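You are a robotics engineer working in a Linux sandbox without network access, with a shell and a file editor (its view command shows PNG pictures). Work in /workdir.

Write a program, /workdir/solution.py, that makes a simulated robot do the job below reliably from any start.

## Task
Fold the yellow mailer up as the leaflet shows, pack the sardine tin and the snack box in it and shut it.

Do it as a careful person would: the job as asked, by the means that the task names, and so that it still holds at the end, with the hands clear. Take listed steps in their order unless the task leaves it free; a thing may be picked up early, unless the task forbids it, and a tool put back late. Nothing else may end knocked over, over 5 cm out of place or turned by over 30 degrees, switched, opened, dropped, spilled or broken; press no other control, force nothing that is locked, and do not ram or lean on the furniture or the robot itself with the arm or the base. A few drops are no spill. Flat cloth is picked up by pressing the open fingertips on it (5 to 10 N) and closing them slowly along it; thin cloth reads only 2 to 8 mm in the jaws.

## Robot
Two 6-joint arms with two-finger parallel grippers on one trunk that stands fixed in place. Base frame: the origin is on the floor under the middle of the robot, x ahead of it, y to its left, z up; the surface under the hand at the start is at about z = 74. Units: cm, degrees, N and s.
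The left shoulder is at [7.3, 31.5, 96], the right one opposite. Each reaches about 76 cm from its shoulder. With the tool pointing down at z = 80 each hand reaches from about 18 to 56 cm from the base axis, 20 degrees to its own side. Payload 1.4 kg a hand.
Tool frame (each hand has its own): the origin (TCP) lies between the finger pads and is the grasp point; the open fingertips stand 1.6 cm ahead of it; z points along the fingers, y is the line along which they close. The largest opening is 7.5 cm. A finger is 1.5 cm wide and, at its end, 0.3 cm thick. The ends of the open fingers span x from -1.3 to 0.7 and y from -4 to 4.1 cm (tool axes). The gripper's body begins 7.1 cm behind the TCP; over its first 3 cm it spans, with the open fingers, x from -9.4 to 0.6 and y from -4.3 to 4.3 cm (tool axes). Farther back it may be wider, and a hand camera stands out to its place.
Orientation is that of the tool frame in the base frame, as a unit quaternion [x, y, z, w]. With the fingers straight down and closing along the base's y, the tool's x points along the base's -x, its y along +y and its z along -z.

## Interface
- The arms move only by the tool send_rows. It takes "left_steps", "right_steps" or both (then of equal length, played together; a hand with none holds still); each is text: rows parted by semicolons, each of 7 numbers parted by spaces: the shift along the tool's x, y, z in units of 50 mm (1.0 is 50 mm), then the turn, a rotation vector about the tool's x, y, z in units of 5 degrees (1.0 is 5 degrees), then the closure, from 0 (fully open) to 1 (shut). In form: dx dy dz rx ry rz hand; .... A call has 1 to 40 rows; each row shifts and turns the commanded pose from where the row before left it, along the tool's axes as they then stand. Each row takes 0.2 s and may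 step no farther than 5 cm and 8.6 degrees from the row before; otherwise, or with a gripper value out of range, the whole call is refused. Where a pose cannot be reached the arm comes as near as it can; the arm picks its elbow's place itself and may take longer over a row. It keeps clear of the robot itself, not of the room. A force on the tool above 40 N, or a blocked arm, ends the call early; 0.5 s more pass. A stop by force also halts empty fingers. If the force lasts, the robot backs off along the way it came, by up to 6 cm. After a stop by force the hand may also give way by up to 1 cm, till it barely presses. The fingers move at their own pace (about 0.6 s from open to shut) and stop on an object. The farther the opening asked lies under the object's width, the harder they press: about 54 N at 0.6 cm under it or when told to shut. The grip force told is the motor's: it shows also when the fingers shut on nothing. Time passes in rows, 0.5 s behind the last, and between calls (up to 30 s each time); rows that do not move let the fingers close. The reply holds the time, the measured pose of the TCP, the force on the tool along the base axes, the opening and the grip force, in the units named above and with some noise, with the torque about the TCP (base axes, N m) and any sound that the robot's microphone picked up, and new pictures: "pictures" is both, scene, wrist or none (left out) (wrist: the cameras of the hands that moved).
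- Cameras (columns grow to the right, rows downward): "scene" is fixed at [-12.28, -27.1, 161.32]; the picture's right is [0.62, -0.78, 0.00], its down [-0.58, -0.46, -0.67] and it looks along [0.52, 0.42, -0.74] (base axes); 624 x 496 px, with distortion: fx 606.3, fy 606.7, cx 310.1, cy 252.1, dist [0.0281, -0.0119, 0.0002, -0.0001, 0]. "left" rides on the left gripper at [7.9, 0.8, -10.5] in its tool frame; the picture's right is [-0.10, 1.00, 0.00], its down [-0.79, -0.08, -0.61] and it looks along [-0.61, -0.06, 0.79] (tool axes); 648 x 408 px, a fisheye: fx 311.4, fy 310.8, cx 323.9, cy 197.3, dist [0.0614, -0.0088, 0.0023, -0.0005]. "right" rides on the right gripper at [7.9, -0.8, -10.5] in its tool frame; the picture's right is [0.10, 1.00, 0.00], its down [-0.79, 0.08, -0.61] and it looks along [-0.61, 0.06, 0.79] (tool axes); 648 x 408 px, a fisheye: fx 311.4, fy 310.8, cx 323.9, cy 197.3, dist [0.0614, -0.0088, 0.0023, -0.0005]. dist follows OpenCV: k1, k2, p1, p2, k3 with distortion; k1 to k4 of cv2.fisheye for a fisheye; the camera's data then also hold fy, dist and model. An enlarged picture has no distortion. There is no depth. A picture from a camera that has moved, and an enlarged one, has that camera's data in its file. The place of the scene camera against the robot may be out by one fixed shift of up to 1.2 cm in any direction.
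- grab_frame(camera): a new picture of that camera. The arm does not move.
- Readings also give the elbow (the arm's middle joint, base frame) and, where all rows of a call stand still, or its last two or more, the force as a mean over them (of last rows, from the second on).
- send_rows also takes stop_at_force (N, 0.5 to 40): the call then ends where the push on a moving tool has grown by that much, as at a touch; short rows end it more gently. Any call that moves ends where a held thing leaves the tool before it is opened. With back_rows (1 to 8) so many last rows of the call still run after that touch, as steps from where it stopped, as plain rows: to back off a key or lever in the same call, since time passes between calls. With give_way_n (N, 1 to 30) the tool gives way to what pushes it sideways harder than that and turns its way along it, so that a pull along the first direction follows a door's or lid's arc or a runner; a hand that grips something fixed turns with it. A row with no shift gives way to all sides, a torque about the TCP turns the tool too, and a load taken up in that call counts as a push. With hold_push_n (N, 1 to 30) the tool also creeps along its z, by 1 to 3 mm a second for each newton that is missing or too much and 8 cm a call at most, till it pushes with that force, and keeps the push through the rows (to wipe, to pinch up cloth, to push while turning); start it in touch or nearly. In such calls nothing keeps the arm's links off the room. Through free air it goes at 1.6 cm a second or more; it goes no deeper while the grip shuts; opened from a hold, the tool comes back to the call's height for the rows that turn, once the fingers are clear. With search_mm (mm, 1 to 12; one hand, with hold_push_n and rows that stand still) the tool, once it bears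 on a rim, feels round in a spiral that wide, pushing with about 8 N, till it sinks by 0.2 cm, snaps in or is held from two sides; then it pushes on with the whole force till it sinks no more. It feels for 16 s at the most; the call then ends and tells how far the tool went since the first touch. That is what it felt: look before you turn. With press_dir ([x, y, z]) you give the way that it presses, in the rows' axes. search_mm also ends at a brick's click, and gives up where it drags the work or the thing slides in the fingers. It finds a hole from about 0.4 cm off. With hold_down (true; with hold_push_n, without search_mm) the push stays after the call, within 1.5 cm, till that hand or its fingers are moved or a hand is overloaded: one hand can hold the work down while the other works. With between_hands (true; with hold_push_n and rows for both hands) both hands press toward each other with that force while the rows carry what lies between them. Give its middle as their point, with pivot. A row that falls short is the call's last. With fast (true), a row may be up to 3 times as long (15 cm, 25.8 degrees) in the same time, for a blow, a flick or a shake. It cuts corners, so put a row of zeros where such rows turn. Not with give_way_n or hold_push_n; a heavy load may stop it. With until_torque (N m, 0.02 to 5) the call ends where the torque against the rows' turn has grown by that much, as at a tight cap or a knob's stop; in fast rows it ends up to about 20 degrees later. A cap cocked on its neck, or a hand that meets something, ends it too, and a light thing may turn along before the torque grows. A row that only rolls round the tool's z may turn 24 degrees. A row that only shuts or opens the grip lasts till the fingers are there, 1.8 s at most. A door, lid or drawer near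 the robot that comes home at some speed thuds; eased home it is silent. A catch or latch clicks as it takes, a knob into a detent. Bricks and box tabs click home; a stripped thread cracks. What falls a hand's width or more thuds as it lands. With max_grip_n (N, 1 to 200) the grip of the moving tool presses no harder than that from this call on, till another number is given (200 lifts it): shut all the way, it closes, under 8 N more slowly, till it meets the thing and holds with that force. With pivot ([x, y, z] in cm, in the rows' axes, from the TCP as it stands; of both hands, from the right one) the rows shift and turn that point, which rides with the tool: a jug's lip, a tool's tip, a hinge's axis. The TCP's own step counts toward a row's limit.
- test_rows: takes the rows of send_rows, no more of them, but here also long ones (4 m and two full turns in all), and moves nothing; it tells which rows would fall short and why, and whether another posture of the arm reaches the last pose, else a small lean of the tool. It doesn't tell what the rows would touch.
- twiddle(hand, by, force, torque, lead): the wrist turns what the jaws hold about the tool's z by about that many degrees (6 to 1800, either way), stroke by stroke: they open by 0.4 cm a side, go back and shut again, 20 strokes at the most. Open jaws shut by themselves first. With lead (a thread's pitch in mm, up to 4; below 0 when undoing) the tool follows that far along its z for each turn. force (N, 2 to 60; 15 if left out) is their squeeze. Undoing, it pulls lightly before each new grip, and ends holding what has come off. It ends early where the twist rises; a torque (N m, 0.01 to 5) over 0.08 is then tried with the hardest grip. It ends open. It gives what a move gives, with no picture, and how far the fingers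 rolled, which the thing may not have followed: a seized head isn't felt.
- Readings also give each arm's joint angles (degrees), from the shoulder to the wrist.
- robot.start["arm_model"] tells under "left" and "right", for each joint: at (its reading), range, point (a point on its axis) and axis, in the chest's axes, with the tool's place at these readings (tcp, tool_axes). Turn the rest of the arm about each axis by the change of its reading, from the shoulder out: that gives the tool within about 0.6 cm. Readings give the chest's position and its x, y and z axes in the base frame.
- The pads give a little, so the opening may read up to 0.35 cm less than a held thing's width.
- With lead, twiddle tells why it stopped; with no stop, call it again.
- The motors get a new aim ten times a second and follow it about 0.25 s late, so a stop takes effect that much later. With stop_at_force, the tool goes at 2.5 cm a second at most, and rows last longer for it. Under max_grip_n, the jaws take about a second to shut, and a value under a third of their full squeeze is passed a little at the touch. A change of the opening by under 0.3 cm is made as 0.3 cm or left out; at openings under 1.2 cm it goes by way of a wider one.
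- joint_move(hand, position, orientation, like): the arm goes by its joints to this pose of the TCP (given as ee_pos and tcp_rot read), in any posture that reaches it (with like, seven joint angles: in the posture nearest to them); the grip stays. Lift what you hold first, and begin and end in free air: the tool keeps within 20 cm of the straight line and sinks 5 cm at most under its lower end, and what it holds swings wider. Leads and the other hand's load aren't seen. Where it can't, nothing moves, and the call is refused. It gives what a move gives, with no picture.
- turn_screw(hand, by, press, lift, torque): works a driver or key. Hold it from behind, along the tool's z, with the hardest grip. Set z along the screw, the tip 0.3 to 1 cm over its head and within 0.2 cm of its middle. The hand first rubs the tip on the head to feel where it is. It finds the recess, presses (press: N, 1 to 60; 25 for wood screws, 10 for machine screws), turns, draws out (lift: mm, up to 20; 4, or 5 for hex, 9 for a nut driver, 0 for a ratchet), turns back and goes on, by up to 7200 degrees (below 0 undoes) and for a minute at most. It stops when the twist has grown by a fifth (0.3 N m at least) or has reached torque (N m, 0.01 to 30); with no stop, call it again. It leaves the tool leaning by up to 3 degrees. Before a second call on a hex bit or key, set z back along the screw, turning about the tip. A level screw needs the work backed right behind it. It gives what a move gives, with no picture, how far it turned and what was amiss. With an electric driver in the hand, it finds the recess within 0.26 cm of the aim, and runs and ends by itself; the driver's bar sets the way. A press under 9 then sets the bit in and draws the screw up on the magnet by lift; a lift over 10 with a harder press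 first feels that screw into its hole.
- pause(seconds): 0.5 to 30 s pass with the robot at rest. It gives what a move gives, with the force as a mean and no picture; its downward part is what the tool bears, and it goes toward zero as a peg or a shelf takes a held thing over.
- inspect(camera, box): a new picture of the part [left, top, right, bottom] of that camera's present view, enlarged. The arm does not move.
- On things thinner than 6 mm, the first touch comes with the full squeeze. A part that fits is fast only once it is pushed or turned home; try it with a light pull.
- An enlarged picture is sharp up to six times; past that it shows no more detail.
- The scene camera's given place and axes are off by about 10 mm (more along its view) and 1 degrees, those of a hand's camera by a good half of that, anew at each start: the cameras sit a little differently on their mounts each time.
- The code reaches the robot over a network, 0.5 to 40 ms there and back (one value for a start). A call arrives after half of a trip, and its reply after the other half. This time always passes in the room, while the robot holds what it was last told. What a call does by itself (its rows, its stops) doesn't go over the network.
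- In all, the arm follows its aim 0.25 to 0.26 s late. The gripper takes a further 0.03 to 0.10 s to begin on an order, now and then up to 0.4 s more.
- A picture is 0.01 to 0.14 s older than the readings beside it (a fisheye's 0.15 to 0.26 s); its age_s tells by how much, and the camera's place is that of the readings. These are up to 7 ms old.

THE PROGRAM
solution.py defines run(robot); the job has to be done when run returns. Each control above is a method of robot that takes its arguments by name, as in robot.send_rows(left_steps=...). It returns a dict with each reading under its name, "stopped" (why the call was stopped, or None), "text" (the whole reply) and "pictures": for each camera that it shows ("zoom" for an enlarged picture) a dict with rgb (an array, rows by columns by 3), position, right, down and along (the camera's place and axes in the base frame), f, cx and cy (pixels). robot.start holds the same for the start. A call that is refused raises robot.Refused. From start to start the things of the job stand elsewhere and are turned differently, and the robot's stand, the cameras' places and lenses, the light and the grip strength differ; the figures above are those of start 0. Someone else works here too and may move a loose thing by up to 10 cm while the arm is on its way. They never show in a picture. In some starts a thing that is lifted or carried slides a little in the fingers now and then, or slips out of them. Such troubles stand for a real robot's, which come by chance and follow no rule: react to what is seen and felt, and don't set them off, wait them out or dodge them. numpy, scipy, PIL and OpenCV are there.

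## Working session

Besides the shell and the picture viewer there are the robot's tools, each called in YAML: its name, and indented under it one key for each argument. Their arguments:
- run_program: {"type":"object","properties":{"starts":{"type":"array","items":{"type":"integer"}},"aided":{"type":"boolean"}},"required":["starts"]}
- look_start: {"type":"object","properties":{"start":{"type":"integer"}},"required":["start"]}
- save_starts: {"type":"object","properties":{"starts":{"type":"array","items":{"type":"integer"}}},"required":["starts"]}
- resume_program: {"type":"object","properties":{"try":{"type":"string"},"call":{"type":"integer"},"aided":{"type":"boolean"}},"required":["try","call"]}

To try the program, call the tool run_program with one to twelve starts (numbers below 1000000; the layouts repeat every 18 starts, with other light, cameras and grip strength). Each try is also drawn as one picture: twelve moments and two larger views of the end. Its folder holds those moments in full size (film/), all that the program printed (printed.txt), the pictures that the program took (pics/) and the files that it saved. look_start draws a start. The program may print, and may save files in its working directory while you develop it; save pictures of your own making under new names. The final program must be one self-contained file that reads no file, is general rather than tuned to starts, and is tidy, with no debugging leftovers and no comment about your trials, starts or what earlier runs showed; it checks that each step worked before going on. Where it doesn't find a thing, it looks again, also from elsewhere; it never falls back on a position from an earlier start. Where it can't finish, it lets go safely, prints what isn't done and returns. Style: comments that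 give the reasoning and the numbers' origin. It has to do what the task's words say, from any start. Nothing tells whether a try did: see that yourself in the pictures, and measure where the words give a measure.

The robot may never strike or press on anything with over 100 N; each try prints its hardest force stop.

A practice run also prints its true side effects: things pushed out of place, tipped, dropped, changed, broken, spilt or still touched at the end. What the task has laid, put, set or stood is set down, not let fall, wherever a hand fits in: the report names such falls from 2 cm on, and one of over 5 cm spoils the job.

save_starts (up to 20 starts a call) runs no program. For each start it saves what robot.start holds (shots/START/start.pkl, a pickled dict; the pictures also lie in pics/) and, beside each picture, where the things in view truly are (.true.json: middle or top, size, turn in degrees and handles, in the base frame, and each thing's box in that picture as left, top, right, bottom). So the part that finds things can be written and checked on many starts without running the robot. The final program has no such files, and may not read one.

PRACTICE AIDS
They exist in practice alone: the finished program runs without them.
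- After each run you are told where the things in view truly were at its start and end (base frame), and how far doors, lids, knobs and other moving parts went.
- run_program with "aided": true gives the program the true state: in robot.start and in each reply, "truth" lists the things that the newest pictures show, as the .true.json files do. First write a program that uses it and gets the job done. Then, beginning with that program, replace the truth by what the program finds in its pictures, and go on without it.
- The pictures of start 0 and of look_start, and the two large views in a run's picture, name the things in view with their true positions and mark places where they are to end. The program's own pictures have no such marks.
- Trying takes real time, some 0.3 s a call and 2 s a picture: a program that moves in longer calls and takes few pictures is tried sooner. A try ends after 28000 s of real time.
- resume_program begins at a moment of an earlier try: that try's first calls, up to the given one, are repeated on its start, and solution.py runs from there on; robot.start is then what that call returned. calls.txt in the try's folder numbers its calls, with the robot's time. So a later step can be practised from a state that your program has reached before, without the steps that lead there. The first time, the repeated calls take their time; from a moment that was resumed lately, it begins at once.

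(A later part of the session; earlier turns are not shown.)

```bash
cd /workdir && cat dev/h.py dev/exp.py solution.py dev/lg dev/sm dev/py dev/vw.py dev/dry.py dev/build.sh; ls runs | tail -20
```

```text
"""harness: logging, truth, save/resume"""
import sol,pickle,sys,time,os
from sol import *
np.set_printoptions(suppress=True,precision=2,linewidth=220)
AB={'front wall':'FW','back wall':'BW','lid':'L','tuck flap':'T'}
for s_ in('left','right'):
    for n_,k_ in(('front ear','FE'),('back ear','BE'),('outer wall','O'),('wall top','P'),('inner wall','I'),('lid wing','W')): AB[f'{s_} {n_}']=s_[0]+k_
class Dev(Job):
    quiet=False
    def __init__(s,robot,load=None):
        s.f=open('log.txt','w');s.n=0;s.truth={};s.now={};s.note(robot.start);s.start=int(os.getcwd().split('start')[-1])
        if load:
            s.robot,s.reply,s.clicks=robot,robot.start,0
            vars(s).update(pickle.load(open(f'/workdir/runs/{load[0]:03d}_start{s.start}/{load[1]}.state','rb')));s.note(robot.start)
            for a in s.arms: a.update(robot.start)
        else: super().__init__(robot)
    def save(s,name):
        pickle.dump({k:v for k,v in {**vars(s),'views':[]}.items() if k not in('robot','reply','f','start')},open(f'{name}.state','wb'));s.log('SAVED',name,s.n)
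    def run(s,first=0,last=99):
        for i,(name,f,*a) in enumerate(s.steps()):
            if first<=i<=last:
                s.save(i)
                if not s.attempt(name,f,*a): s.log('GAVE UP',name);return
        s.save(min(last,i)+1);s.log('DONE')
    def attempt(s,name,f,*a):
        def g(*a):
            try: f(*a)
            except Trouble as e:
                import traceback;s.log('TROUBLE',name,'|',str(e)[:110],[f'{t.name}:{t.lineno}' for t in traceback.extract_tb(e.__traceback__)[1:3]]);raise
        return super().attempt(name,g,*a)
    def log(s,*a): print(*a,file=s.f,flush=True)
    def note(s,r):
        if 'truth' in r: s.now={t['name'].replace('yellow mailer ',''):t for t in r['truth']};s.truth.update(s.now)
    def call(s,control,**k):
        r=super().call(control,**k);s.n+=1;s.note(r)
        x=[l for l in r['text'].split('\n') if l and not l.startswith(('time','left_','right_','chest','left joints','right joints','stops so far','stopped in','picture','taken','left:','right:','scene:','zoom:'))]
        s.extra=getattr(s,'extra',[])+([r['stopped']] if r.get('stopped') else [])+[l[:150] for l in x];return r
    def truebox(s):
        t=s.truth['yellow mailer'];return s.gauge@flat(*t['centre'][:2],t['yaw']+90)
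    def state(s):
        o=' '.join(f"{AB.get(n,n)}{t['now']:.0f}" for n,t in sorted(s.now.items()) if 'now' in t and abs(t['now'])>1.5 and not(n[0] in'lr' and n!='lid' and abs(t['now']-90)<2.6))
        t=s.now.get('yellow mailer')
        if t and s.box is not None:
            D=inv(s.box)@s.truebox();o+=f" dM({D[0,3]:.1f},{D[1,3]:.1f},{heading(D):.0f})"+(f"t{t['tilt']}" if t['tilt'] else '')
        for n in('sardine tin','snack box'):
            if n in s.now:
                c=np.array(s.now[n]['centre']);k='_'+n
                if length(c-getattr(s,k,c*0))>1: o+=f" {n[:3]}{c.round(1).tolist()},{s.now[n]['yaw']:.0f}";setattr(s,k,c)
        return o
    def move(s,plan,**k):
        try: return super().move(plan,**k)
        finally:
            f=sys._getframe(1)
            while f.f_code.co_name in('go','fly','travel','move','settle','jaws','reach'): f=f.f_back
            if f.f_code.co_name!='look': s.show(f'{f.f_code.co_name}:{f.f_lineno}',plan)
    def jaws(s,arm,*a):
        super().jaws(arm,*a);s.show('jaws',[arm])
    def show(s,tag,arms=()):
        o='';B=s.box if s.box is not None else np.eye(4)
        for a in arms:
            p=apply(inv(B)@a.true(),a.aim.pt);e=p-apply(inv(B),a.aim.point);F=B[:3,:3].T@s.reply[a.name+'_force']
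            o+=f" {a.name[0].upper()}({p[0]:.1f},{p[1]:.1f},{p[2]:.1f})"+(f"e({e[0]:.1f},{e[1]:.1f},{e[2]:.1f})" if length(e)>.35 else '')+(f"F({F[0]:.0f},{F[1]:.0f},{F[2]:.0f})" if length(F)>5 else '')+f" o{a.opening}"
        s.log(f"#{s.n} {tag} t{s.reply['time']:.0f}{o} | {s.state()}",*s.extra);s.extra=[]
    def look(s,arm):
        v=super().look(arm);pickle.dump(dict(lens=v.lens,camera=v.camera,box=s.box,truth=s.truth,q=arm.q,angles=s.angles,gauge=s.gauge,tag=sys._getframe(1).f_code.co_name),open(f'v{s.n:03d}_{arm.name[0]}.pkl','wb'));return v
    def snap(s,name,c=(0,0,3),half=25):
        v=s.look_from_scene();p=apply(s.box,c);u=v.project(p);k=half*v.lens['f']/length(p-v.camera[:3,3])
        r=s.call('inspect',camera='scene',box=[int(b) for b in(max(0,u[0]-k),max(0,u[1]-k*.8),min(624,u[0]+k),min(496,u[1]+k*.8))]);cv2.imwrite(f's{s.n:03d}_{name}.png',r['pictures']['zoom']['rgb'][:,:,::-1])
    def cam(s,arm,name):
        v=s.look(arm);cv2.imwrite(f's{s.n:03d}_{name}.png',v.lens['rgb'][:,:,::-1]);return v
    def trueangles(s):
        M={'front wall':'front','back wall':'back','lid':'lid','tuck flap':'tuck'}
        for a in('left','right'):
            for n,k in(('front ear',)*2,('back ear',)*2,('outer wall','outer'),('wall top','top'),('inner wall','inner'),('lid wing','wing')): M[f'{a} {n}']=f'{a} {k}'
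        return {M[n]:t['now'] for n,t in s.truth.items() if n in M}
    cheat=False;gauge=np.eye(4)
    def measure(s,view,loose):
        b0=s.box;A0=dict(s.angles);r=super().measure(view,loose)
        if 'yellow mailer' not in s.truth: return r
        T=s.trueangles();D=inv(s.truebox())@s.box;D0=inv(s.truebox())@b0
        s.log(f"  MEASURE err({D[0,3]:.2f},{D[1,3]:.2f},{heading(D):.1f}) prior({D0[0,3]:.1f},{D0[1,3]:.1f},{heading(D0):.0f})",*[f"{n} {A0[n]:.0f}>{s.angles[n]:.1f}/{T.get(n,-99):.1f}" for n in loose],s.fit.count,round(s.fit.share,2),'' if r else 'REJECTED')
        if s.cheat:
            if length(D[:2,3])>.8 or abs(heading(D))>3: s.box=s.truebox();s.log('  CHEAT box')
            for n in loose:
                if n in T and abs(T[n]-s.angles[n])>4: s.angles[n]=T[n];s.log('  CHEAT',n)
        return r
    def survey(s,v):
        t=time.process_time();super().survey(v);s.gauge=np.eye(4);D=inv(s.truebox())@s.box if s.truth else np.eye(4)
        s.log('SURVEY',[sum(v.arm is a and bool(v.blank) for v in s.views) for a in s.arms],'rms',np.sqrt(np.mean(s.misses**2)).round(2),'err',D[:2,3],round(heading(D),1),'cpu',round(time.process_time()-t))
        if s.truth: s.gauge=s.box@inv(s.truebox())@s.gauge
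    def measure_room(s):
        super().measure_room();s.log('ROOM',{k:int(v) for k,v in s.room.items()});pickle.dump(([(v.lens,v.camera) for v in s.views],s.box,s.items,s.truth,s.free),open('room.pkl','wb'))
from h import *
def run(robot):
    Dev(robot).run()
import sys,importlib,traceback
sys.path.insert(0,'/workdir/dev')
def run(robot):
    for m in('sol','h','exp'): sys.modules.pop(m,None)
    import exp
    try: exp.run(robot)
    except Exception: open('log.txt','a').write(traceback.format_exc()[-900:])
#!/bin/bash
# lg try start [from-call [to-call]]
f=$(ls -d /workdir/runs/$(printf %03d $1)_start$2)/log.txt
awk -v a=${3:-0} -v b=${4:-99999} '/^#/{n=substr($1,2)+0} n>=a&&n<=b' $f | grep -vE '^#[0-9]+ (survey|rest):' | grep -vE '^\s+(~|\^|File "solution|try:)' | cut -c1-${W:-190}
#!/bin/bash
# summary: only notable lines.  sm try start...
t=$1;shift
for s in "$@"; do echo "== $s"; /workdir/dev/lg $t $s | grep -v '^#\|^SAVED' | python3 -c "
import sys,re
for l in sys.stdin:
    m=re.match(r'  MEASURE err\((.*?),(.*?),(.*?)\)',l)
    if m and 'REJ' not in l:
        e=[abs(float(x)) for x in m.groups()];A=[(float(a),float(b)) for a,b in re.findall(r'>(-?[\d.]+)/(-?[\d.]+)',l)]
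        if max(e[:2])<.6 and e[2]<2.2 and all(abs(a-b)<4 or min(a,b)>78 and abs(a-b)<9 for a,b in A): continue
    print(l.rstrip()[:150])
"; done
#!/bin/bash
/workdir/dev/build.sh; PYTHONPATH=$PYTHONPATH:/workdir/dev exec python3 "$@"
import sys,glob,pickle,os;sys.path.insert(0,'/workdir/dev')
from sol import *
np.set_printoptions(suppress=True,precision=2,linewidth=220)
def mkview(l,c):
    v=View(l);v.camera=c;return v
def load(f):
    d=pickle.load(open(f,'rb'));d['view']=mkview(d['lens'],d['camera']);t=d['truth'].get('yellow mailer')
    d['true']=d.get('gauge',np.eye(4))@flat(*t['centre'][:2],t['yaw']+90) if t else None;d['name']=f.split('/')[-2][:3]+f.split('/')[-2][9:]+os.path.basename(f)[:-4];return d
def draw(v,frame=None,angles={},col=(255,0,255),im=None):
    if im is None: im=np.ascontiguousarray(v.lens['rgb'][:,:,::-1]).copy()
    if frame is not None:
        F=panel_frames(angles);p,q,_=outline(F,apply(inv(frame),v.camera[:3,3]))
        for u in v.project(apply(frame,np.einsum('nij,nj->ni',F[p,:3,:3],q)+F[p,:3,3])): cv2.circle(im,tuple(np.round(u*8).astype(int)),8,col,-1,cv2.LINE_AA,3)
    return im
def mont(ims,names,cols=3,w=500,out='/tmp/v.png'):
    o=[]
    for im,n in zip(ims,names):
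        im=cv2.resize(im,(w,int(w*ims[0].shape[0]/ims[0].shape[1])),interpolation=cv2.INTER_AREA);cv2.putText(im,n,(4,14),0,.45,(255,255,255),2);cv2.putText(im,n,(4,14),0,.45,(200,0,0),1);o.append(im)
    while len(o)%cols: o.append(o[0]*0)
    cv2.imwrite(out,np.vstack([np.hstack(o[i:i+cols]) for i in range(0,len(o),cols)]))
import sys;sys.path.insert(0,'/workdir/dev')
import sol,pickle,box as OB
from sol import *
np.set_printoptions(suppress=True,precision=1,linewidth=200)
class R: start=pickle.load(open('/workdir/shots/15/start.pkl','rb'))
rec=[];ctx=['',False]
_rows=Arm.rows_to
def rows_to(a,w):
    s=_rows(a,w);rec.append((a,w,ctx[0],ctx[1],J.box,dict(J.angles),J.other(a).aim,J.other(a).aim_q,a.aim_q,a.command));return s
Arm.rows_to=rows_to
Arm.true=lambda a:a.aim.T if hasattr(a,"aim") else a.read
SPH=np.array([[np.cos(u)*np.cos(v),np.sin(u)*np.cos(v),np.sin(v)] for u in np.arange(0,6.28,.5) for v in(-1.57,-1,-.5,0,.5,1)])
def pts(a,w,q,d=.9):
    H=apply(w.T,OB.handpts(w.gap,d)[:,:3]);_,P,_=chain(a.sign,q)
    C=[P[4],P[3],(P[3]+P[4])/2]+[P[3]+(P[2]-P[3])*t for t in(.2,.4,.6,.8,1)]
    return H,np.concatenate([c+SPH*(4 if i<3 else 3.3) for i,c in enumerate(C)])
def pandist(n,Q):
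    OB.PAN['_']=(0,0,0,PANELS[n][3]);return OB.pandist('_',Q)
class Dry(Job):
    def call(s,c,**k):
        for a in s.arms: a.opening=max(.22,a.aim.gap) if a.aim.gap!=2 else (6.5 if s.angles["front"]<25 else 4.3)
        s.clicks+=1
        for a in s.arms:
            if ctx[0].startswith('lock_side'): a.opening=.85
        return dict(text='',stopped=None)
    def move(s,plan,**k):
        f=sys._getframe(1);tr=False
        while f.f_code.co_name in('go','move','settle','jaws','reach','travel','rest','fly'): tr|=f.f_code.co_name=='fly';f=f.f_back
        ctx[:]=f'{f.f_code.co_name}:{f.f_lineno}',tr
        try: return super().move(plan,**k)
        except Trouble as e:
            print('TROUBLE',ctx[0],e,[[(joints(a.sign,w.T)[0].round().tolist()) for w in(ws if isinstance(ws,list) else [ws])] for a,ws in plan.items()])
            for a,ws in plan.items(): a.aim=(ws[-1] if isinstance(ws,list) else ws);a.aim=a.aim.but(gap=a.aim.gap if a.aim.gap is not None else 3)
            return ''
    def look(s,a): pass
    def measure(s,*a): return True
def report(lim=1.5):
    from scipy.spatial import cKDTree
    out={}
    for a,w,tag,tr,B,A,ow,oq,q,C in rec:
        H,W=pts(a,w,q);o=out.setdefault((tag,a.name[0],round(B[1,3])),{});P=np.r_[H,W]
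        def note(k,v,l):
            if v<l: o[k]=round(float(min(o.get(k,99),v)),1)
        note('ik',joints(a.sign,C)[1],5)
        Q=np.r_[apply(C,OB.handpts(w.gap,.9)[:,:3]),W];Q=Q[(Q[:,2]<88)&(np.abs(Q[:,1])<36)]
        if len(Q): note('body',Q[:,0].min(),18)
        note('other',cKDTree(np.concatenate(pts(J.other(a),ow,oq))).query(P)[0].min(),3)
        F=fold(A)
        for n in PANELS:
            if tr: note(n,pandist(n,apply(inv(B@F[n]),H)).min(),lim)
            note('W '+n,pandist(n,apply(inv(B@F[n]),W)).min(),1)
    for k,o in out.items():
        if o: print(k,o)
def sweep(sel=lambda t:True):
    Z=np.full((len(MAP_X),len(MAP_Y)),99.)
    for a,w,tag,tr,B,A,ow,oq,q,C in rec:
        if not sel(tag): continue
        P=np.concatenate(pts(a,w,q,.6));i=np.round(P[:,0]-MAP_X[0]).astype(int);j=np.clip(np.round(P[:,1]-MAP_Y[0]).astype(int),0,150);np.minimum.at(Z,(i,j),P[:,2]-TABLE)
    return Z
def setup(far=76,left=45,right=-40):
    global J
    rec.clear();J=Dry(R);J.room=dict(left=left,right=right,far=far);J.box=flat(min(40,J.farthest(50)),-2,50);J.rest(*J.arms);rec.clear();return J
if __name__=='__main__':
    J=setup(*map(float,sys.argv[1:]));[f(*a) for _,f,*a in J.steps()[1:8]];J.carry(40,-3,0);J.let_go();J.rest(*J.arms);n=len(rec);[f(*a) for _,f,*a in J.steps()[10:]];report();print(len(rec)*.2,'s')
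if __name__=='__main__' and 0:
    del rec[n:];Z=sweep()
    for x in range(72,18,-2): print(x,''.join((f'{int(max(0,z)):x}' if z<12 else '.') for z in Z[int(x-MAP_X[0]):int(x-MAP_X[0])+2,125:25:-1].min(0)))
    print('   '+''.join(f'{y:<10}' for y in range(50,-50,-10)))
#!/bin/bash
cat /workdir/src/p*.py > /workdir/dev/sol.py
067_start0
067_start1
067_start11
067_start2
067_start4
067_start5
068_start1
068_start11
068_start4
068_start5
069_start4
070_start4
071_start4
072_start4
073_start0
073_start1
073_start2
073_start5
073_start6
073_start7
```

```bash
cd /workdir && dev/lg 73 1 | head -90
```

```text
SAVED 0 0
#2 look_out:913 t4 L(40.0,37.8,99.1)F(-5,0,-4) o7.5 | 
#6 look_out:913 t9 R(40.1,-37.8,99.0) o7.5 | 
SURVEY [4, 4] rms 0.62 err [ 0.43 -0.28] -0.6 cpu 1
ROOM {'far': 65, 'left': 39, 'right': -43}
#38 pick:1353 t52 L(14.1,22.5,11.0)e(-0.0,0.4,0.5)F(-9,2,-1) o7.5 |  dM(0.0,0.0,-0)
#41 pick:1353 t54 L(16.4,25.1,5.8) o7.5 |  dM(0.0,0.0,-0)
#44 pick:1362 t56 L(18.0,25.9,4.2)F(-10,1,1) o7.5 |  dM(0.0,0.0,-0)
#45 pick:1362 t56 L(18.3,26.1,4.1) o7.5 |  dM(0.0,0.0,-0)
#46 pick:1363 t58 L(19.1,26.5,0.7) o7.5 |  dM(0.0,0.0,-0)
#48 jaws t60 L(19.2,26.4,0.7) o5.55 |  dM(0.0,0.0,-0)
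#49 deliver:1382 t65 L(-8.3,52.3,2.9) o5.55 |  dM(0.0,0.0,-0) sar[30.5, 47.1, 77.1],-180
#50 deliver:1383 t66 L(-8.3,52.3,2.9) o5.55 |  dM(0.0,0.0,-0)
#51 deliver:1384 t66 L(-8.4,52.1,1.4) o5.55 |  dM(0.0,0.0,-0) sar[30.4, 47.0, 75.6],180
#52 deliver:1384 t67 L(-8.4,52.1,1.2)e(-0.2,-0.3,-0.2) o5.55 |  dM(0.0,0.0,-0)
#53 deliver:1384 t68 L(-8.4,52.3,1.2) o5.55 |  dM(0.0,0.0,-0)
#54 deliver:1385 t69 L(-8.3,52.3,0.8)e(-0.1,0.0,0.5)F(-1,-1,8) o5.55 |  dM(0.0,0.0,-0)
#55 jaws t70 L(-8.0,52.4,0.4) o6.27 |  dM(0.0,0.0,-0)
#56 release:1372 t72 L(-7.8,52.6,8.5)e(0.4,0.3,0.2)F(3,4,-1) o6.27 |  dM(0.0,0.0,-0)
#58 pick:1353 t75 R(25.1,-20.4,8.8)F(-9,-1,-1) o7.5 |  dM(0.0,0.0,-0)
#61 pick:1353 t78 R(28.7,-21.5,4.9)F(-9,-1,0) o7.5 |  dM(0.0,0.0,-0)
#64 pick:1362 t80 R(30.6,-22.6,3.9)F(-8,-0,2) o7.5 |  dM(0.0,0.0,-0)
#65 pick:1363 t81 R(32.1,-23.1,0.9) o7.5 |  dM(0.0,0.0,-0)
#67 jaws t84 R(32.2,-23.1,0.9) o5.01 |  dM(0.0,0.0,-0)
#68 deliver:1382 t88 R(4.1,4.6,2.8) o5.01 |  dM(0.0,0.0,-0) sna[37.8, -1.5, 76.9],0
#69 deliver:1383 t89 R(4.1,4.6,2.9) o5.01 |  dM(0.0,0.0,-0)
#70 deliver:1383 t89 R(4.2,4.5,2.9) o5.01 |  dM(0.0,0.0,-0)
#71 deliver:1384 t90 R(4.3,4.5,1.5) o5.01 |  dM(0.0,0.0,-0) sna[37.9, -1.6, 75.6],0
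#72 deliver:1385 t91 R(4.3,4.2,1.1)e(0.0,-0.2,0.7)F(-2,-3,8) o5.01 |  dM(0.0,0.0,-0)
#73 jaws t92 R(4.2,4.2,0.6) o5.91 |  dM(0.0,0.0,-0)
#74 release:1372 t94 R(4.4,4.6,8.6) o5.91 |  dM(0.0,0.0,-0)
#76 pick:1353 t99 L(-1.5,3.5,10.4)e(-0.1,-0.3,-0.1)F(-3,4,-1) o7.47 |  dM(0.0,0.0,-0)
#79 pick:1353 t101 L(2.1,3.9,5.6) o7.47 |  dM(0.0,0.0,-0)
#82 pick:1362 t103 L(4.1,4.4,4.0)F(-5,3,1) o7.47 |  dM(0.0,0.0,-0)
#83 pick:1362 t104 L(4.1,4.3,3.8) o7.47 |  dM(0.0,0.0,-0)
#84 pick:1362 t104 L(4.1,4.3,3.9) o7.47 |  dM(0.0,0.0,-0)
#85 pick:1363 t106 L(4.9,4.5,1.2)e(-0.0,-0.0,0.4) o7.47 |  dM(0.0,0.0,-0)
#86 pick:1363 t106 L(4.8,4.4,0.9) o7.47 |  dM(0.0,0.0,-0)
#87 pick:1363 t107 L(4.9,4.5,0.7) o7.47 |  dM(0.0,0.0,-0)
#89 jaws t111 L(5.0,4.5,0.5) o4.98 |  dM(0.0,0.0,-0)
#90 deliver:1382 t117 L(-8.7,63.1,2.6)e(-0.2,-0.3,-0.3) o4.98 |  dM(0.0,0.0,-0) sna[31.2, 57.9, 77.4],1
#91 deliver:1383 t117 L(-8.7,63.1,2.7)e(-0.2,-0.3,-0.2) o4.98 |  dM(0.0,0.0,-0)
#92 deliver:1383 t118 L(-8.6,63.4,2.8) o4.98 |  dM(0.0,0.0,-0)
#93 deliver:1384 t119 L(-8.6,63.2,1.3) o4.98 |  dM(0.0,0.0,-0) sna[31.3, 58.0, 76.1],0
#94 deliver:1384 t120 L(-8.7,63.2,1.1)e(-0.2,-0.2,-0.3) o4.98 |  dM(0.0,0.0,-0)
#95 deliver:1384 t120 L(-8.5,63.3,1.3) o4.98 |  dM(0.0,0.0,-0)
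#96 deliver:1385 t122 L(-8.7,63.1,0.3) o4.98 |  dM(0.0,0.0,-0) sna[31.2, 57.9, 75.0],0
#97 jaws t123 L(-8.6,63.0,0.2)e(-0.1,-0.3,-0.1) o5.88 |  dM(0.0,0.0,-0)
#98 release:1372 t124 L(-8.2,63.5,8.8)e(0.3,0.1,0.5) o5.88 |  dM(0.0,0.0,-0)
#100 locate_blank:1465 t128 R(-4.7,-6.3,13.8)e(-0.2,0.3,-0.2) o7.5 |  dM(0.0,0.0,-0)
  MEASURE err(-0.04,-0.05,0.1) prior(0.0,0.0,-0) 169 0.98 
#104 drag:982 t133 L(3.1,13.5,8.9) o0.0 |  dM(0.0,0.1,-0)
#105 drag:982 t135 R(3.1,-13.4,8.9) o0.0 |  dM(0.0,0.1,-0)
#106 drag:983 t136 L(2.8,13.5,1.2) o0.0 R(3.1,-13.5,1.0) o0.0 |  dM(0.0,0.1,-0)
#107 drag:983 t137 L(2.7,13.5,0.9) o0.0 R(3.1,-13.5,0.9) o0.0 |  dM(0.0,0.1,-0)
#108 drag:983 t138 L(3.1,13.5,1.0) o0.0 R(2.8,-13.6,0.7)e(-0.2,-0.1,-0.3) o0.0 |  dM(0.0,0.1,-0)
#109 drag:984 t139 L(2.7,13.6,0.4)F(1,0,8) o0.0 R(2.5,-13.7,0.4)e(-0.5,-0.2,0.1)F(0,-0,6) o0.0 |  dM(0.0,0.1,-0)
#110 drag:991 t146 L(-3.4,13.6,0.4)e(1.5,-0.9,0.1) o0.0 R(18.6,0.4,0.3)e(0.9,0.8,0.0) o0.0 |  dM(-3.3,0.9,13)
#111 drag:991 t147 L(-3.4,13.8,0.5)e(1.4,-0.7,0.2) o0.0 R(18.6,0.1,0.3)e(0.9,0.5,0.0)F(-6,-3,1) o0.0 |  dM(-3.4,1.0,12)
#112 drag:991 t148 L(-4.3,14.3,0.5)e(0.5,-0.2,0.2) o0.0 R(18.1,0.0,0.3)e(0.4,0.5,0.0) o0.0 |  dM(-3.6,1.1,12)
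#113 drag:993 t149 L(2.7,15.9,8.8)e(-0.3,2.4,-0.2) o0.0 R(1.2,-12.3,9.4)e(-1.8,1.2,0.4) o0.0 |  dM(-7.5,5.4,-45)
#116 locate:960 t156 R(-10.0,-1.9,20.5)e(-0.2,0.2,0.2) o7.47 |  dM(-7.5,5.4,-45)
  MEASURE err(9.16,1.42,44.6) prior(9.2,1.4,45) front 0>0.0/0.0 13 0.06 REJECTED
#119 locate:960 t160 R(-10.3,-6.3,23.7)F(-5,2,-3) o7.47 |  dM(-7.5,5.4,-45)
  MEASURE err(9.16,1.42,44.6) prior(9.2,1.4,45) front 0>0.0/0.0 12 0.05 REJECTED
TROUBLE clear the blank | the mailer is not where it should be ['prepare:1460', 'bring:1001']
#123 look_out:913 t167 L(31.6,24.4,25.0) o7.5 |  dM(-7.5,5.4,-45)
#127 look_out:913 t172 R(-26.4,-24.2,25.0) o7.47 |  dM(-7.5,5.4,-45)
SURVEY [4, 4] rms 0.58 err [ 0.29 -0.25] 0.5 cpu 1
#158 look_out:913 t213 L(17.1,58.5,24.9)F(-5,-3,-3) o7.5 |  dM(0.0,0.0,-0)
#162 look_out:913 t216 L(15.2,40.5,25.0) o7.5 |  dM(0.0,0.0,-0)
#166 look_out:913 t219 L(13.4,22.5,24.7)e(0.1,-0.4,-0.3) o7.5 |  dM(0.0,0.0,-0)
#171 look_out:913 t224 R(8.9,-16.6,25.2) o7.47 |  dM(0.0,0.0,-0)
#175 look_out:913 t227 R(6.8,-34.8,24.9) o7.47 |  dM(0.0,0.0,-0)
#179 look_out:913 t230 R(4.9,-52.7,25.1)F(-5,5,-4) o7.47 |  dM(0.0,0.0,-0)
TROUBLE clear the blank | the snack box is not to be seen ['prepare:1453', 'hunt:1301']
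#184 look_out:913 t235 L(15.3,40.6,25.0) o7.5 |  dM(0.0,0.0,-0)
#188 look_out:913 t240 R(6.9,-34.7,24.9)F(-4,2,-2) o7.47 |  dM(0.0,0.0,-0)
SURVEY [4, 4] rms 0.62 err [ 0.26 -0.22] 0.6 cpu 1
#219 look_out:913 t282 L(17.6,58.3,25.1)F(-6,-4,-4) o7.5 |  dM(0.0,-0.0,-0)
#223 look_out:913 t284 L(15.5,40.7,25.0) o7.5 |  dM(0.0,-0.0,-0)
#227 look_out:913 t287 L(13.4,22.6,24.8)F(-4,4,-3) o7.5 |  dM(0.0,-0.0,-0)
#232 look_out:913 t292 R(9.1,-16.7,25.2)e(0.3,0.2,0.2)F(-5,-2,-3) o7.47 |  dM(0.0,-0.0,-0)
#236 look_out:913 t295 R(6.7,-34.7,25.2) o7.47 |  dM(0.0,-0.0,-0)
#240 look_out:913 t298 R(4.9,-52.8,24.8)F(-4,5,-3) o7.47 |  dM(0.0,-0.0,-0)
TROUBLE clear the blank | the snack box is not to be seen ['prepare:1453', 'hunt:1301']
#245 look_out:913 t303 L(15.4,40.6,25.0) o7.5 |  dM(0.0,-0.0,-0)
#249 look_out:913 t307 R(6.8,-34.6,25.0) o7.47 |  dM(0.0,-0.0,-0)
SURVEY [4, 4] rms 0.59 err [ 0.2  -0.24] 0.7 cpu 2
#280 look_out:913 t349 L(17.8,58.7,25.2)F(5,3,3) o7.5 |  dM(0.0,0.0,0)
```

```bash
cd /workdir && for s in 0 2 5 6 7; do echo == $s; dev/lg 73 $s | grep -A1 -E 'drag:' | grep -E 'drag:|MEASURE' | head -30; done
```

```text
== 0
#105 drag:982 t136 L(2.9,13.6,8.9) o0.0 |  dM(0.1,-0.1,0)
#106 drag:982 t138 R(2.9,-13.5,9.1) o0.0 |  dM(0.1,-0.1,0)
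#107 drag:983 t140 L(3.0,13.4,0.9) o0.0 R(2.8,-13.5,1.0) o0.0 |  dM(0.1,-0.1,0)
#108 drag:983 t140 L(2.9,13.4,0.8) o0.0 R(2.9,-13.6,0.9) o0.0 |  dM(0.1,-0.1,0)
#109 drag:983 t141 L(2.8,13.4,0.8) o0.0 R(3.0,-13.6,0.9) o0.0 |  dM(0.1,-0.1,0)
#110 drag:984 t143 L(2.5,13.4,0.4)e(-0.5,-0.1,0.1)F(-1,1,5) o0.0 R(3.0,-14.0,0.4)e(-0.0,-0.5,0.1)F(-0,-1,7) o0.0 |  dM(0.1,-0.1,0)
#112 drag:991 t152 L(4.6,-3.4,0.5)e(0.7,-0.7,0.2) o0.0 R(30.9,-9.4,-0.0)e(0.8,-0.1,-0.3)F(-7,-5,2) o0.0 |  dM(11.7,-8.1,51)
#113 drag:991 t153 L(4.5,-3.3,0.5)e(0.6,-0.6,0.2) o0.0 R(31.3,-9.1,-0.0)e(1.2,0.1,-0.3)F(-6,-6,2) o0.0 |  dM(11.7,-8.1,51)
#114 drag:991 t154 L(4.6,-3.1,0.5)e(0.7,-0.5,0.2) o0.0 R(31.2,-9.0,0.1)e(1.2,0.3,-0.2)F(4,4,-0) o0.0 |  dM(11.7,-8.1,51)
#115 drag:993 t155 L(3.8,15.1,8.9)e(0.8,1.6,-0.1) o0.0 R(2.1,-12.0,9.6)e(-0.9,1.5,0.6) o0.0 |  dM(-0.5,5.3,-26)
#122 drag:982 t167 L(3.0,13.7,8.9) o0.0 |  dM(0.3,0.4,0)
#123 drag:982 t169 R(3.2,-13.3,9.1)F(-6,-1,-0) o0.0 |  dM(0.3,0.4,0)
#124 drag:983 t171 L(2.9,13.7,0.9) o0.0 R(2.9,-13.5,1.0) o0.0 |  dM(0.3,0.4,0)
#125 drag:983 t171 L(2.9,13.6,0.9) o0.0 R(2.7,-13.4,0.8)e(-0.3,0.1,-0.2)F(-5,1,1) o0.0 |  dM(0.3,0.4,0)
#126 drag:983 t172 L(2.9,13.5,1.0) o0.0 R(3.0,-13.4,0.9) o0.0 |  dM(0.3,0.4,0)
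#127 drag:984 t174 L(2.8,13.9,0.4)e(-0.2,0.4,0.1)F(-1,1,9) o0.0 R(2.6,-13.5,0.3)e(-0.4,-0.0,-0.0)F(0,0,8) o0.0 |  dM(0.3,0.4,0)
#128 drag:991 t177 L(-0.2,8.2,0.5)e(-0.1,-1.1,0.2) o0.0 R(13.2,-15.6,0.3)e(1.5,-0.6,-0.0)F(-4,1,2) o0.0 |  dM(2.7,-3.2,16)
#129 drag:991 t178 L(-0.1,8.2,0.5)e(0.1,-1.1,0.2) o0.0 R(12.9,-15.3,0.3)e(1.2,-0.4,-0.0)F(-6,1,2) o0.0 |  dM(2.6,-3.2,16)
#130 drag:991 t179 L(-0.0,8.4,0.6)e(0.1,-0.9,0.3) o0.0 R(12.6,-15.4,0.3)e(0.9,-0.4,-0.0)F(-6,1,3) o0.0 |  dM(2.5,-3.1,16)
#131 drag:993 t180 L(3.9,15.3,8.8)e(0.9,1.8,-0.2) o0.0 R(1.2,-12.0,9.4)e(-1.8,1.5,0.4) o0.0 |  dM(0.0,1.5,-11)
#138 drag:982 t192 L(2.9,13.7,8.9) o0.0 |  dM(0.4,0.2,-0)
#139 drag:982 t195 R(3.3,-13.7,8.9)e(0.3,-0.2,-0.1)F(-7,3,-1) o0.0 |  dM(0.4,0.2,-0)
#140 drag:983 t196 L(2.9,13.3,1.1) o0.0 R(3.1,-13.5,0.9) o0.0 |  dM(0.4,0.2,-0)
#141 drag:983 t197 L(2.9,13.6,0.9) o0.0 R(2.9,-13.4,0.8) o0.0 |  dM(0.4,0.2,-0)
#142 drag:983 t198 L(2.9,13.7,0.9) o0.0 R(2.9,-13.4,0.6)e(-0.1,0.1,-0.4) o0.0 |  dM(0.4,0.2,-0)
#143 drag:984 t199 L(2.8,14.0,0.4)e(-0.2,0.5,0.1)F(-1,2,9) o0.0 R(2.5,-13.3,0.2)e(-0.5,0.2,-0.1)F(-3,1,5) o0.0 |  dM(0.4,0.2,-0)
#144 drag:991 t201 L(1.2,11.5,0.6)e(0.0,-1.0,0.3) o0.0 R(7.2,-14.7,0.3)e(1.1,-0.7,-0.0) o0.0 |  dM(0.9,-1.3,7)
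#145 drag:991 t202 L(1.3,11.4,0.5)e(0.1,-1.1,0.2) o0.0 R(7.2,-14.6,0.4)e(1.1,-0.6,0.1) o0.0 |  dM(0.9,-1.3,7)
#146 drag:991 t202 L(1.3,11.4,0.5)e(0.1,-1.2,0.2) o0.0 R(6.8,-14.5,0.4)e(0.7,-0.5,0.1) o0.0 |  dM(0.8,-1.2,7)
#147 drag:993 t204 L(3.4,15.8,8.5)e(0.4,2.3,-0.5) o0.0 R(1.1,-12.0,9.4)e(-1.9,1.5,0.4) o0.0 |  dM(0.1,0.4,-4)
== 2
#110 drag:982 t138 L(3.0,13.5,8.9) o0.0 |  dM(0.0,0.0,0)
#111 drag:982 t140 R(3.1,-13.4,9.0) o0.0 |  dM(0.0,0.0,0)
#112 drag:983 t141 L(3.0,13.5,1.0) o0.0 R(2.9,-13.5,0.9) o0.0 |  dM(0.0,0.0,0)
#113 drag:984 t143 L(2.7,14.0,0.4)e(-0.3,0.5,0.1)F(-1,1,13) o0.0 R(2.3,-13.6,0.3)e(-0.7,-0.1,0.0)F(-1,-0,9) o0.0 |  dM(0.0,0.0,0)
#114 drag:991 t149 L(4.4,14.7,0.4)e(1.2,-0.4,0.1)F(-2,2,5) o0.0 R(20.1,-6.5,0.3)e(1.2,0.3,-0.0) o0.0 |  dM(4.4,0.6,14)
#115 drag:991 t149 L(4.3,14.6,0.5)e(1.1,-0.5,0.2) o0.0 R(20.1,-6.5,0.3)e(1.1,0.2,0.0) o0.0 |  dM(4.4,0.6,14)
#116 drag:991 t150 L(4.1,14.6,0.5)e(0.9,-0.5,0.2) o0.0 R(19.0,-6.7,0.1) o0.0 |  dM(4.3,0.6,14)
#117 drag:993 t152 L(2.0,15.6,8.8)e(-1.0,2.1,-0.2) o0.0 R(1.3,-12.8,9.2)e(-1.7,0.7,0.2) o0.0 |  dM(-5.2,1.9,-23)
#124 drag:982 t164 L(2.9,13.5,9.0) o0.0 |  dM(0.2,-0.3,-0)
#125 drag:982 t166 R(3.1,-13.5,9.0) o0.0 |  dM(0.2,-0.3,-0)
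#126 drag:983 t167 L(2.9,13.4,1.0) o0.0 R(3.0,-13.5,0.9) o0.0 |  dM(0.2,-0.3,-0)
#127 drag:984 t168 L(2.8,14.0,0.4)e(-0.2,0.5,0.1)F(-0,2,12) o0.0 R(2.5,-13.4,0.3)e(-0.5,0.1,-0.0)F(-0,-1,8) o0.0 |  dM(0.2,-0.3,-0)
#128 drag:991 t172 L(4.6,12.9,0.4)e(1.2,-0.7,0.1)F(-1,1,5) o0.0 R(15.0,-11.5,0.3)e(1.2,-0.2,-0.0) o0.0 |  dM(3.4,-0.9,10)
#129 drag:991 t173 L(4.6,12.8,0.5)e(1.2,-0.8,0.2) o0.0 R(14.8,-11.4,0.4)e(1.0,-0.1,0.1)F(5,-0,-1) o0.0 |  dM(3.4,-0.9,10)
#130 drag:991 t174 L(4.3,12.8,0.5)e(0.9,-0.7,0.2) o0.0 R(14.8,-11.4,0.3)e(1.0,-0.0,0.0) o0.0 |  dM(3.3,-0.9,10)
#131 drag:993 t175 L(1.7,15.9,8.8)e(-1.3,2.4,-0.2) o0.0 R(0.9,-12.4,9.0)e(-2.1,1.1,-0.0)F(-5,3,-2) o0.0 |  dM(-3.0,0.6,-13)
#138 drag:982 t187 L(2.8,13.6,8.9) o0.0 |  dM(0.2,-0.1,0)
#139 drag:982 t189 R(3.1,-13.6,9.1)F(-5,2,-0) o0.0 |  dM(0.2,-0.1,0)
#140 drag:983 t190 L(2.8,13.6,1.0) o0.0 R(3.0,-13.4,1.0) o0.0 |  dM(0.2,-0.1,0)
#141 drag:983 t191 L(2.9,13.4,1.0) o0.0 R(3.0,-13.4,1.0) o0.0 |  dM(0.2,-0.1,0)
#142 drag:983 t192 L(3.0,13.6,0.9) o0.0 R(3.0,-13.4,1.0) o0.0 |  dM(0.2,-0.1,0)
#143 drag:984 t193 L(3.0,14.0,0.4)e(-0.0,0.5,0.1)F(-1,2,10) o0.0 R(2.5,-13.4,0.3)e(-0.5,0.1,-0.0)F(-1,-0,7) o0.0 |  dM(0.2,-0.1,0)
#144 drag:991 t196 L(4.7,13.6,0.5)e(1.6,-0.2,0.2) o0.0 R(10.1,-12.8,0.3)e(1.0,-0.3,-0.0) o0.0 |  dM(2.5,-0.5,8)
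#145 drag:991 t196 L(4.7,13.7,0.4)e(1.6,-0.2,0.1) o0.0 R(10.2,-12.8,0.3)e(1.0,-0.3,0.0) o0.0 |  dM(2.5,-0.5,8)
#146 drag:991 t197 L(4.4,13.5,0.4)e(1.2,-0.4,0.1) o0.0 R(10.0,-12.8,0.3)e(0.9,-0.3,0.0) o0.0 |  dM(2.3,-0.7,8)
#147 drag:993 t199 L(0.4,14.6,8.9)e(-2.6,1.1,-0.1)F(0,5,-2) o0.0 R(1.0,-12.7,9.1)e(-2.0,0.8,0.1) o0.0 |  dM(-1.4,-0.4,-4)
#240 drag:982 t363 L(2.9,13.7,9.0) o0.0 | FW64 dM(-0.1,-0.0,-0)
#241 drag:982 t365 R(3.1,-13.4,9.0) o0.0 |  dM(-0.1,-0.0,-0)
#242 drag:983 t366 L(2.8,13.6,1.0) o0.0 R(3.1,-13.3,1.1) o0.0 |  dM(-0.1,-0.0,-0)
#243 drag:983 t367 L(2.9,13.6,1.0) o0.0 R(3.0,-13.5,0.9) o0.0 |  dM(-0.1,-0.0,-0)
== 5
#124 drag:982 t153 L(3.2,13.4,8.8)F(7,-1,-0) o0.0 |  dM(0.1,0.0,1)
#125 drag:982 t155 R(3.2,-13.5,9.1) o0.0 |  dM(0.1,0.0,1)
#126 drag:983 t156 L(2.9,13.5,0.9) o0.0 R(3.1,-13.4,1.0) o0.0 |  dM(0.1,0.0,1)
#127 drag:983 t157 L(2.9,13.3,0.9)F(5,-1,-2) o0.0 R(2.8,-13.6,0.9) o0.0 |  dM(0.1,0.0,1)
#128 drag:983 t158 L(2.9,13.6,0.8) o0.0 R(2.8,-13.6,0.9) o0.0 |  dM(0.1,0.0,1)
#129 drag:984 t159 L(2.6,13.5,0.3)e(-0.4,0.0,-0.0)F(1,-1,7) o0.0 R(2.6,-13.8,0.4)e(-0.4,-0.3,0.1)F(-2,-1,9) o0.0 |  dM(0.1,0.0,1)
#131 drag:991 t171 L(-12.1,21.6,0.5)F(4,1,5) o0.0 R(14.9,19.8,0.3)e(0.1,0.7,-0.0)F(-3,-7,2) o0.0 |  dM(-7.1,7.5,23)
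#132 drag:991 t171 L(-12.1,21.5,0.5)F(2,1,9) o0.0 R(14.9,19.9,0.3)e(0.1,0.8,-0.0) o0.0 |  dM(-7.1,7.5,23)
#133 drag:991 t172 L(-12.1,21.5,0.5)F(2,0,8) o0.0 R(14.9,19.9,0.3)e(0.1,0.8,-0.0)F(-3,-6,2) o0.0 |  dM(-7.1,7.5,23)
#134 drag:993 t174 L(3.2,13.3,8.7)e(0.2,-0.2,-0.3) o0.0 R(1.5,-13.5,9.5)e(-1.5,-0.0,0.5) o0.0 |  dM(-10.6,7.3,-62)
== 6
#146 drag:982 t177 L(3.0,13.4,9.0) o0.0 |  dM(-0.0,-0.1,0)
#147 drag:982 t180 R(3.0,-13.4,9.4)e(-0.0,0.1,0.4)F(-6,1,0) o0.0 |  dM(-0.0,-0.1,0)
#148 drag:983 t181 L(3.0,13.6,0.8) o0.0 R(2.9,-13.4,0.9) o0.0 |  dM(-0.0,-0.1,0)
#149 drag:983 t182 L(3.0,13.6,0.8) o0.0 R(3.0,-13.4,1.0)F(-7,2,2) o0.0 |  dM(-0.0,-0.1,0)
#150 drag:983 t183 L(3.0,13.5,0.9) o0.0 R(3.1,-13.4,1.0) o0.0 |  dM(-0.0,-0.1,0)
#151 drag:984 t184 L(2.7,14.0,0.3)e(-0.3,0.5,-0.0)F(1,1,9) o0.0 R(2.7,-13.6,0.5)e(-0.3,-0.1,0.2)F(-3,1,8) o0.0 |  dM(-0.0,-0.1,0)
#152 drag:991 t188 L(-5.3,11.4,0.3)e(-0.4,0.1,-0.0) o0.0 R(1.7,-15.6,0.5)e(-0.0,-0.7,0.2)F(8,1,6) o0.0 |  dM(-3.1,-2.2,9)
#153 drag:991 t188 L(-5.5,11.5,0.3)e(-0.6,0.2,-0.0) o0.0 R(1.7,-15.6,0.5)e(-0.1,-0.7,0.2)F(2,1,7) o0.0 |  dM(-3.1,-2.2,9)
#154 drag:991 t189 L(-5.6,11.4,0.2)e(-0.7,0.1,-0.1) o0.0 R(1.6,-15.5,0.5)e(-0.1,-0.7,0.2)F(2,0,8) o0.0 |  dM(-3.1,-2.2,9)
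#155 drag:993 t190 L(4.1,12.9,9.4)e(1.1,-0.6,0.4) o0.0 R(3.6,-12.6,8.6)e(0.6,0.9,-0.4)F(-6,3,-0) o0.0 |  dM(1.5,0.0,-5)
#252 drag:982 t361 L(3.3,13.6,8.5)e(0.3,0.1,-0.5) o0.0 | FW65 dM(0.2,-0.3,-1)
#253 drag:982 t364 R(3.0,-13.6,9.2)F(-8,4,-0) o0.0 |  dM(0.2,-0.3,-1)
#254 drag:983 t365 L(3.3,13.5,0.7)e(0.3,0.0,-0.3) o0.0 R(3.1,-13.5,0.9) o0.0 |  dM(0.2,-0.3,-1)
#255 drag:983 t365 L(3.0,13.5,0.7) o0.0 R(3.1,-13.3,0.9) o0.0 |  dM(0.2,-0.3,-1)
#256 drag:983 t366 L(3.0,13.6,0.8) o0.0 R(3.0,-13.4,0.9) o0.0 |  dM(0.2,-0.3,-1)
#257 drag:984 t368 L(2.9,14.2,0.4)e(-0.1,0.7,0.1)F(0,0,7) o0.0 R(2.6,-13.4,0.3)e(-0.4,0.1,-0.0)F(-1,0,6) o0.0 |  dM(0.2,-0.3,-1)
#258 drag:991 t373 L(9.6,5.9,0.5)e(1.0,-1.5,0.2) o0.0 R(-12.0,-10.5,0.4)F(4,-2,5) o0.0 | FW65 dM(-6.4,1.6,-24)
#259 drag:991 t374 L(9.1,6.7,0.3)e(0.6,-0.7,-0.0) o0.0 R(-12.4,-10.2,0.4)e(-0.7,0.2,0.1)F(1,-0,6) o0.0 | FW65 dM(-6.7,1.8,-24)
#260 drag:991 t375 L(8.9,6.9,0.3)e(0.3,-0.5,0.0) o0.0 R(-12.4,-10.2,0.3)e(-0.7,0.3,0.0)F(-0,-1,8) o0.0 | FW65 dM(-6.7,1.8,-24)
#261 drag:993 t376 L(0.6,14.0,9.4)e(-2.4,0.5,0.4) o0.0 R(4.0,-13.0,9.0)e(1.0,0.5,0.0) o0.0 | FW65 dM(-2.9,-1.7,25)
#268 drag:982 t388 L(3.1,13.8,8.5)e(0.1,0.3,-0.5) o0.0 | FW65 dM(0.2,-0.1,-0)
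#269 drag:982 t391 R(3.0,-13.6,9.0) o0.0 |  dM(0.2,-0.1,-0)
#270 drag:983 t392 L(3.1,13.7,0.6)e(0.1,0.2,-0.4) o0.0 R(2.7,-13.5,1.0) o0.0 |  dM(0.2,-0.1,-0)
#271 drag:983 t393 L(3.1,13.7,0.7)e(0.1,0.2,-0.3) o0.0 R(2.8,-13.4,0.9) o0.0 |  dM(0.2,-0.1,-0)
#272 drag:983 t393 L(2.9,13.6,0.9) o0.0 R(3.1,-13.5,0.9) o0.0 |  dM(0.2,-0.1,-0)
#273 drag:984 t395 L(2.8,13.9,0.4)e(-0.2,0.4,0.1)F(-1,2,7) o0.0 R(2.5,-13.6,0.3)e(-0.5,-0.1,0.0)F(-1,-0,7) o0.0 |  dM(0.2,-0.1,-0)
#274 drag:991 t398 L(13.9,10.6,0.5)e(1.9,-0.4,0.2)F(-3,4,2) o0.0 R(0.1,-13.3,0.3)F(3,-2,5) o0.0 |  dM(0.2,0.3,-9)
#275 drag:991 t399 L(13.3,10.8,0.4)e(1.2,-0.2,0.1)F(-3,4,2) o0.0 R(0.1,-13.3,0.3)F(2,-2,7) o0.0 |  dM(0.1,0.3,-9)
#276 drag:991 t400 L(12.8,10.7,0.5)e(0.8,-0.3,0.2) o0.0 R(0.2,-13.3,0.3)F(3,-2,7) o0.0 |  dM(0.1,0.3,-9)
#277 drag:993 t401 L(0.7,12.8,9.3)e(-2.3,-0.7,0.3) o0.0 R(4.0,-13.1,9.2)e(1.0,0.4,0.2) o0.0 |  dM(-3.2,-1.3,16)
== 7
#101 drag:982 t128 L(2.9,13.4,9.1)F(-12,-0,-1) o0.0 |  dM(0.1,0.2,0)
#102 drag:982 t130 R(2.9,-13.5,8.9) o0.0 |  dM(0.1,0.2,0)
#103 drag:983 t131 L(3.0,13.4,0.9) o0.0 R(2.9,-13.5,1.1) o0.0 |  dM(0.1,0.2,0)
#104 drag:984 t132 L(2.6,13.4,0.3)e(-0.4,-0.1,0.0)F(-5,-1,7) o0.0 R(2.6,-13.8,0.3)e(-0.4,-0.3,0.0)F(-1,-1,10) o0.0 |  dM(0.1,0.2,0)
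#106 drag:991 t143 L(-18.5,12.9,0.5)e(0.5,0.2,0.2)F(2,3,5) o0.0 R(8.1,10.4,0.3)e(0.3,0.6,-0.0) o0.0 |  dM(-5.5,6.9,60)
#107 drag:991 t144 L(-18.6,12.9,0.5)e(0.4,0.2,0.2)F(1,3,8) o0.0 R(8.1,10.4,0.2)e(0.3,0.6,-0.1)F(-2,-6,5) o0.0 |  dM(-5.5,6.9,60)
#108 drag:991 t145 L(-18.6,12.8,0.5)e(0.4,0.2,0.2)F(0,2,9) o0.0 R(8.1,10.5,0.3)e(0.3,0.7,-0.0) o0.0 |  dM(-5.6,6.9,60)
#109 drag:993 t146 L(2.9,14.2,8.5)e(-0.1,0.7,-0.5) o0.0 R(1.6,-13.1,8.9)e(-1.4,0.4,-0.1)F(-6,3,-1) o0.0 |  dM(-1.3,-0.5,-24)
#116 drag:982 t158 L(2.9,13.6,9.0) o0.0 |  dM(0.2,-0.1,-0)
#117 drag:982 t160 R(3.1,-13.5,9.1) o0.0 |  dM(0.2,-0.1,-0)
#118 drag:983 t162 L(2.9,13.5,0.8) o0.0 R(2.9,-13.4,1.1) o0.0 |  dM(0.2,-0.1,-0)
#119 drag:983 t162 L(2.9,13.5,0.8) o0.0 R(2.8,-13.4,0.9) o0.0 |  dM(0.2,-0.1,-0)
#120 drag:983 t163 L(2.9,13.6,0.8) o0.0 R(3.1,-13.5,0.9) o0.0 |  dM(0.2,-0.1,-0)
#121 drag:984 t165 L(2.8,14.0,0.5)e(-0.2,0.5,0.2)F(-0,0,8) o0.0 R(2.6,-13.5,0.3)e(-0.4,-0.0,-0.0)F(-1,-0,6) o0.0 |  dM(0.2,-0.1,-0)
#122 drag:991 t168 L(-1.4,14.5,0.5)F(5,-2,3) o0.0 R(10.3,-10.2,0.2)e(0.9,0.1,-0.1)F(-5,-1,5) o0.0 |  dM(0.7,0.3,16)
#123 drag:991 t168 L(-1.4,14.5,0.5)F(2,2,9) o0.0 R(10.4,-10.2,0.3)e(1.0,0.1,0.0)F(4,-2,2) o0.0 |  dM(0.7,0.3,16)
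#124 drag:991 t169 L(-1.4,14.5,0.5)F(1,3,9) o0.0 R(10.3,-10.2,0.3)e(0.9,0.1,0.0) o0.0 |  dM(0.7,0.3,16)
#125 drag:993 t170 L(3.1,13.2,9.0) o0.0 R(1.1,-12.9,9.1)e(-1.9,0.6,0.1) o0.0 |  dM(-0.8,-0.3,-9)
#132 drag:982 t182 L(3.0,13.6,8.8) o0.0 |  dM(0.2,-0.0,-1)
#133 drag:982 t185 R(3.2,-13.5,9.1)F(-7,3,-1) o0.0 |  dM(0.2,-0.0,-1)
#134 drag:983 t186 L(2.9,13.6,0.8) o0.0 R(3.1,-13.5,1.2) o0.0 |  dM(0.2,-0.0,-1)
#135 drag:983 t187 L(3.0,13.6,0.8) o0.0 R(3.0,-13.3,0.9) o0.0 |  dM(0.2,-0.0,-1)
#136 drag:983 t187 L(3.0,13.6,0.8) o0.0 R(3.0,-13.4,0.9) o0.0 |  dM(0.2,-0.0,-1)
#137 drag:984 t189 L(2.9,14.1,0.5)e(-0.1,0.6,0.2)F(-0,2,8) o0.0 R(2.6,-13.3,0.2)e(-0.4,0.2,-0.1)F(0,0,7) o0.0 |  dM(0.2,-0.0,-1)
#138 drag:991 t190 L(2.0,14.4,0.5)F(2,-2,5) o0.0 R(6.2,-12.4,0.2)e(0.4,0.1,-0.1)F(-10,2,4) o0.0 |  dM(0.8,0.1,5)
#139 drag:993 t192 L(3.1,13.3,9.2) o0.0 R(2.7,-13.7,9.1)e(-0.3,-0.2,0.1) o0.0 |  dM(-0.2,-0.3,-3)
#248 drag:982 t389 L(3.1,13.7,8.8) o0.0 | FW65 dM(0.1,-0.1,-1)
#249 drag:982 t392 R(3.2,-13.6,9.2) o0.0 |  dM(0.1,-0.1,-1)
#250 drag:983 t393 L(3.0,13.6,0.9) o0.0 R(3.1,-13.3,1.1) o0.0 |  dM(0.1,-0.1,-1)
#251 drag:983 t393 L(3.0,13.6,0.9) o0.0 R(3.0,-13.4,1.0) o0.0 |  dM(0.1,-0.1,-1)
```

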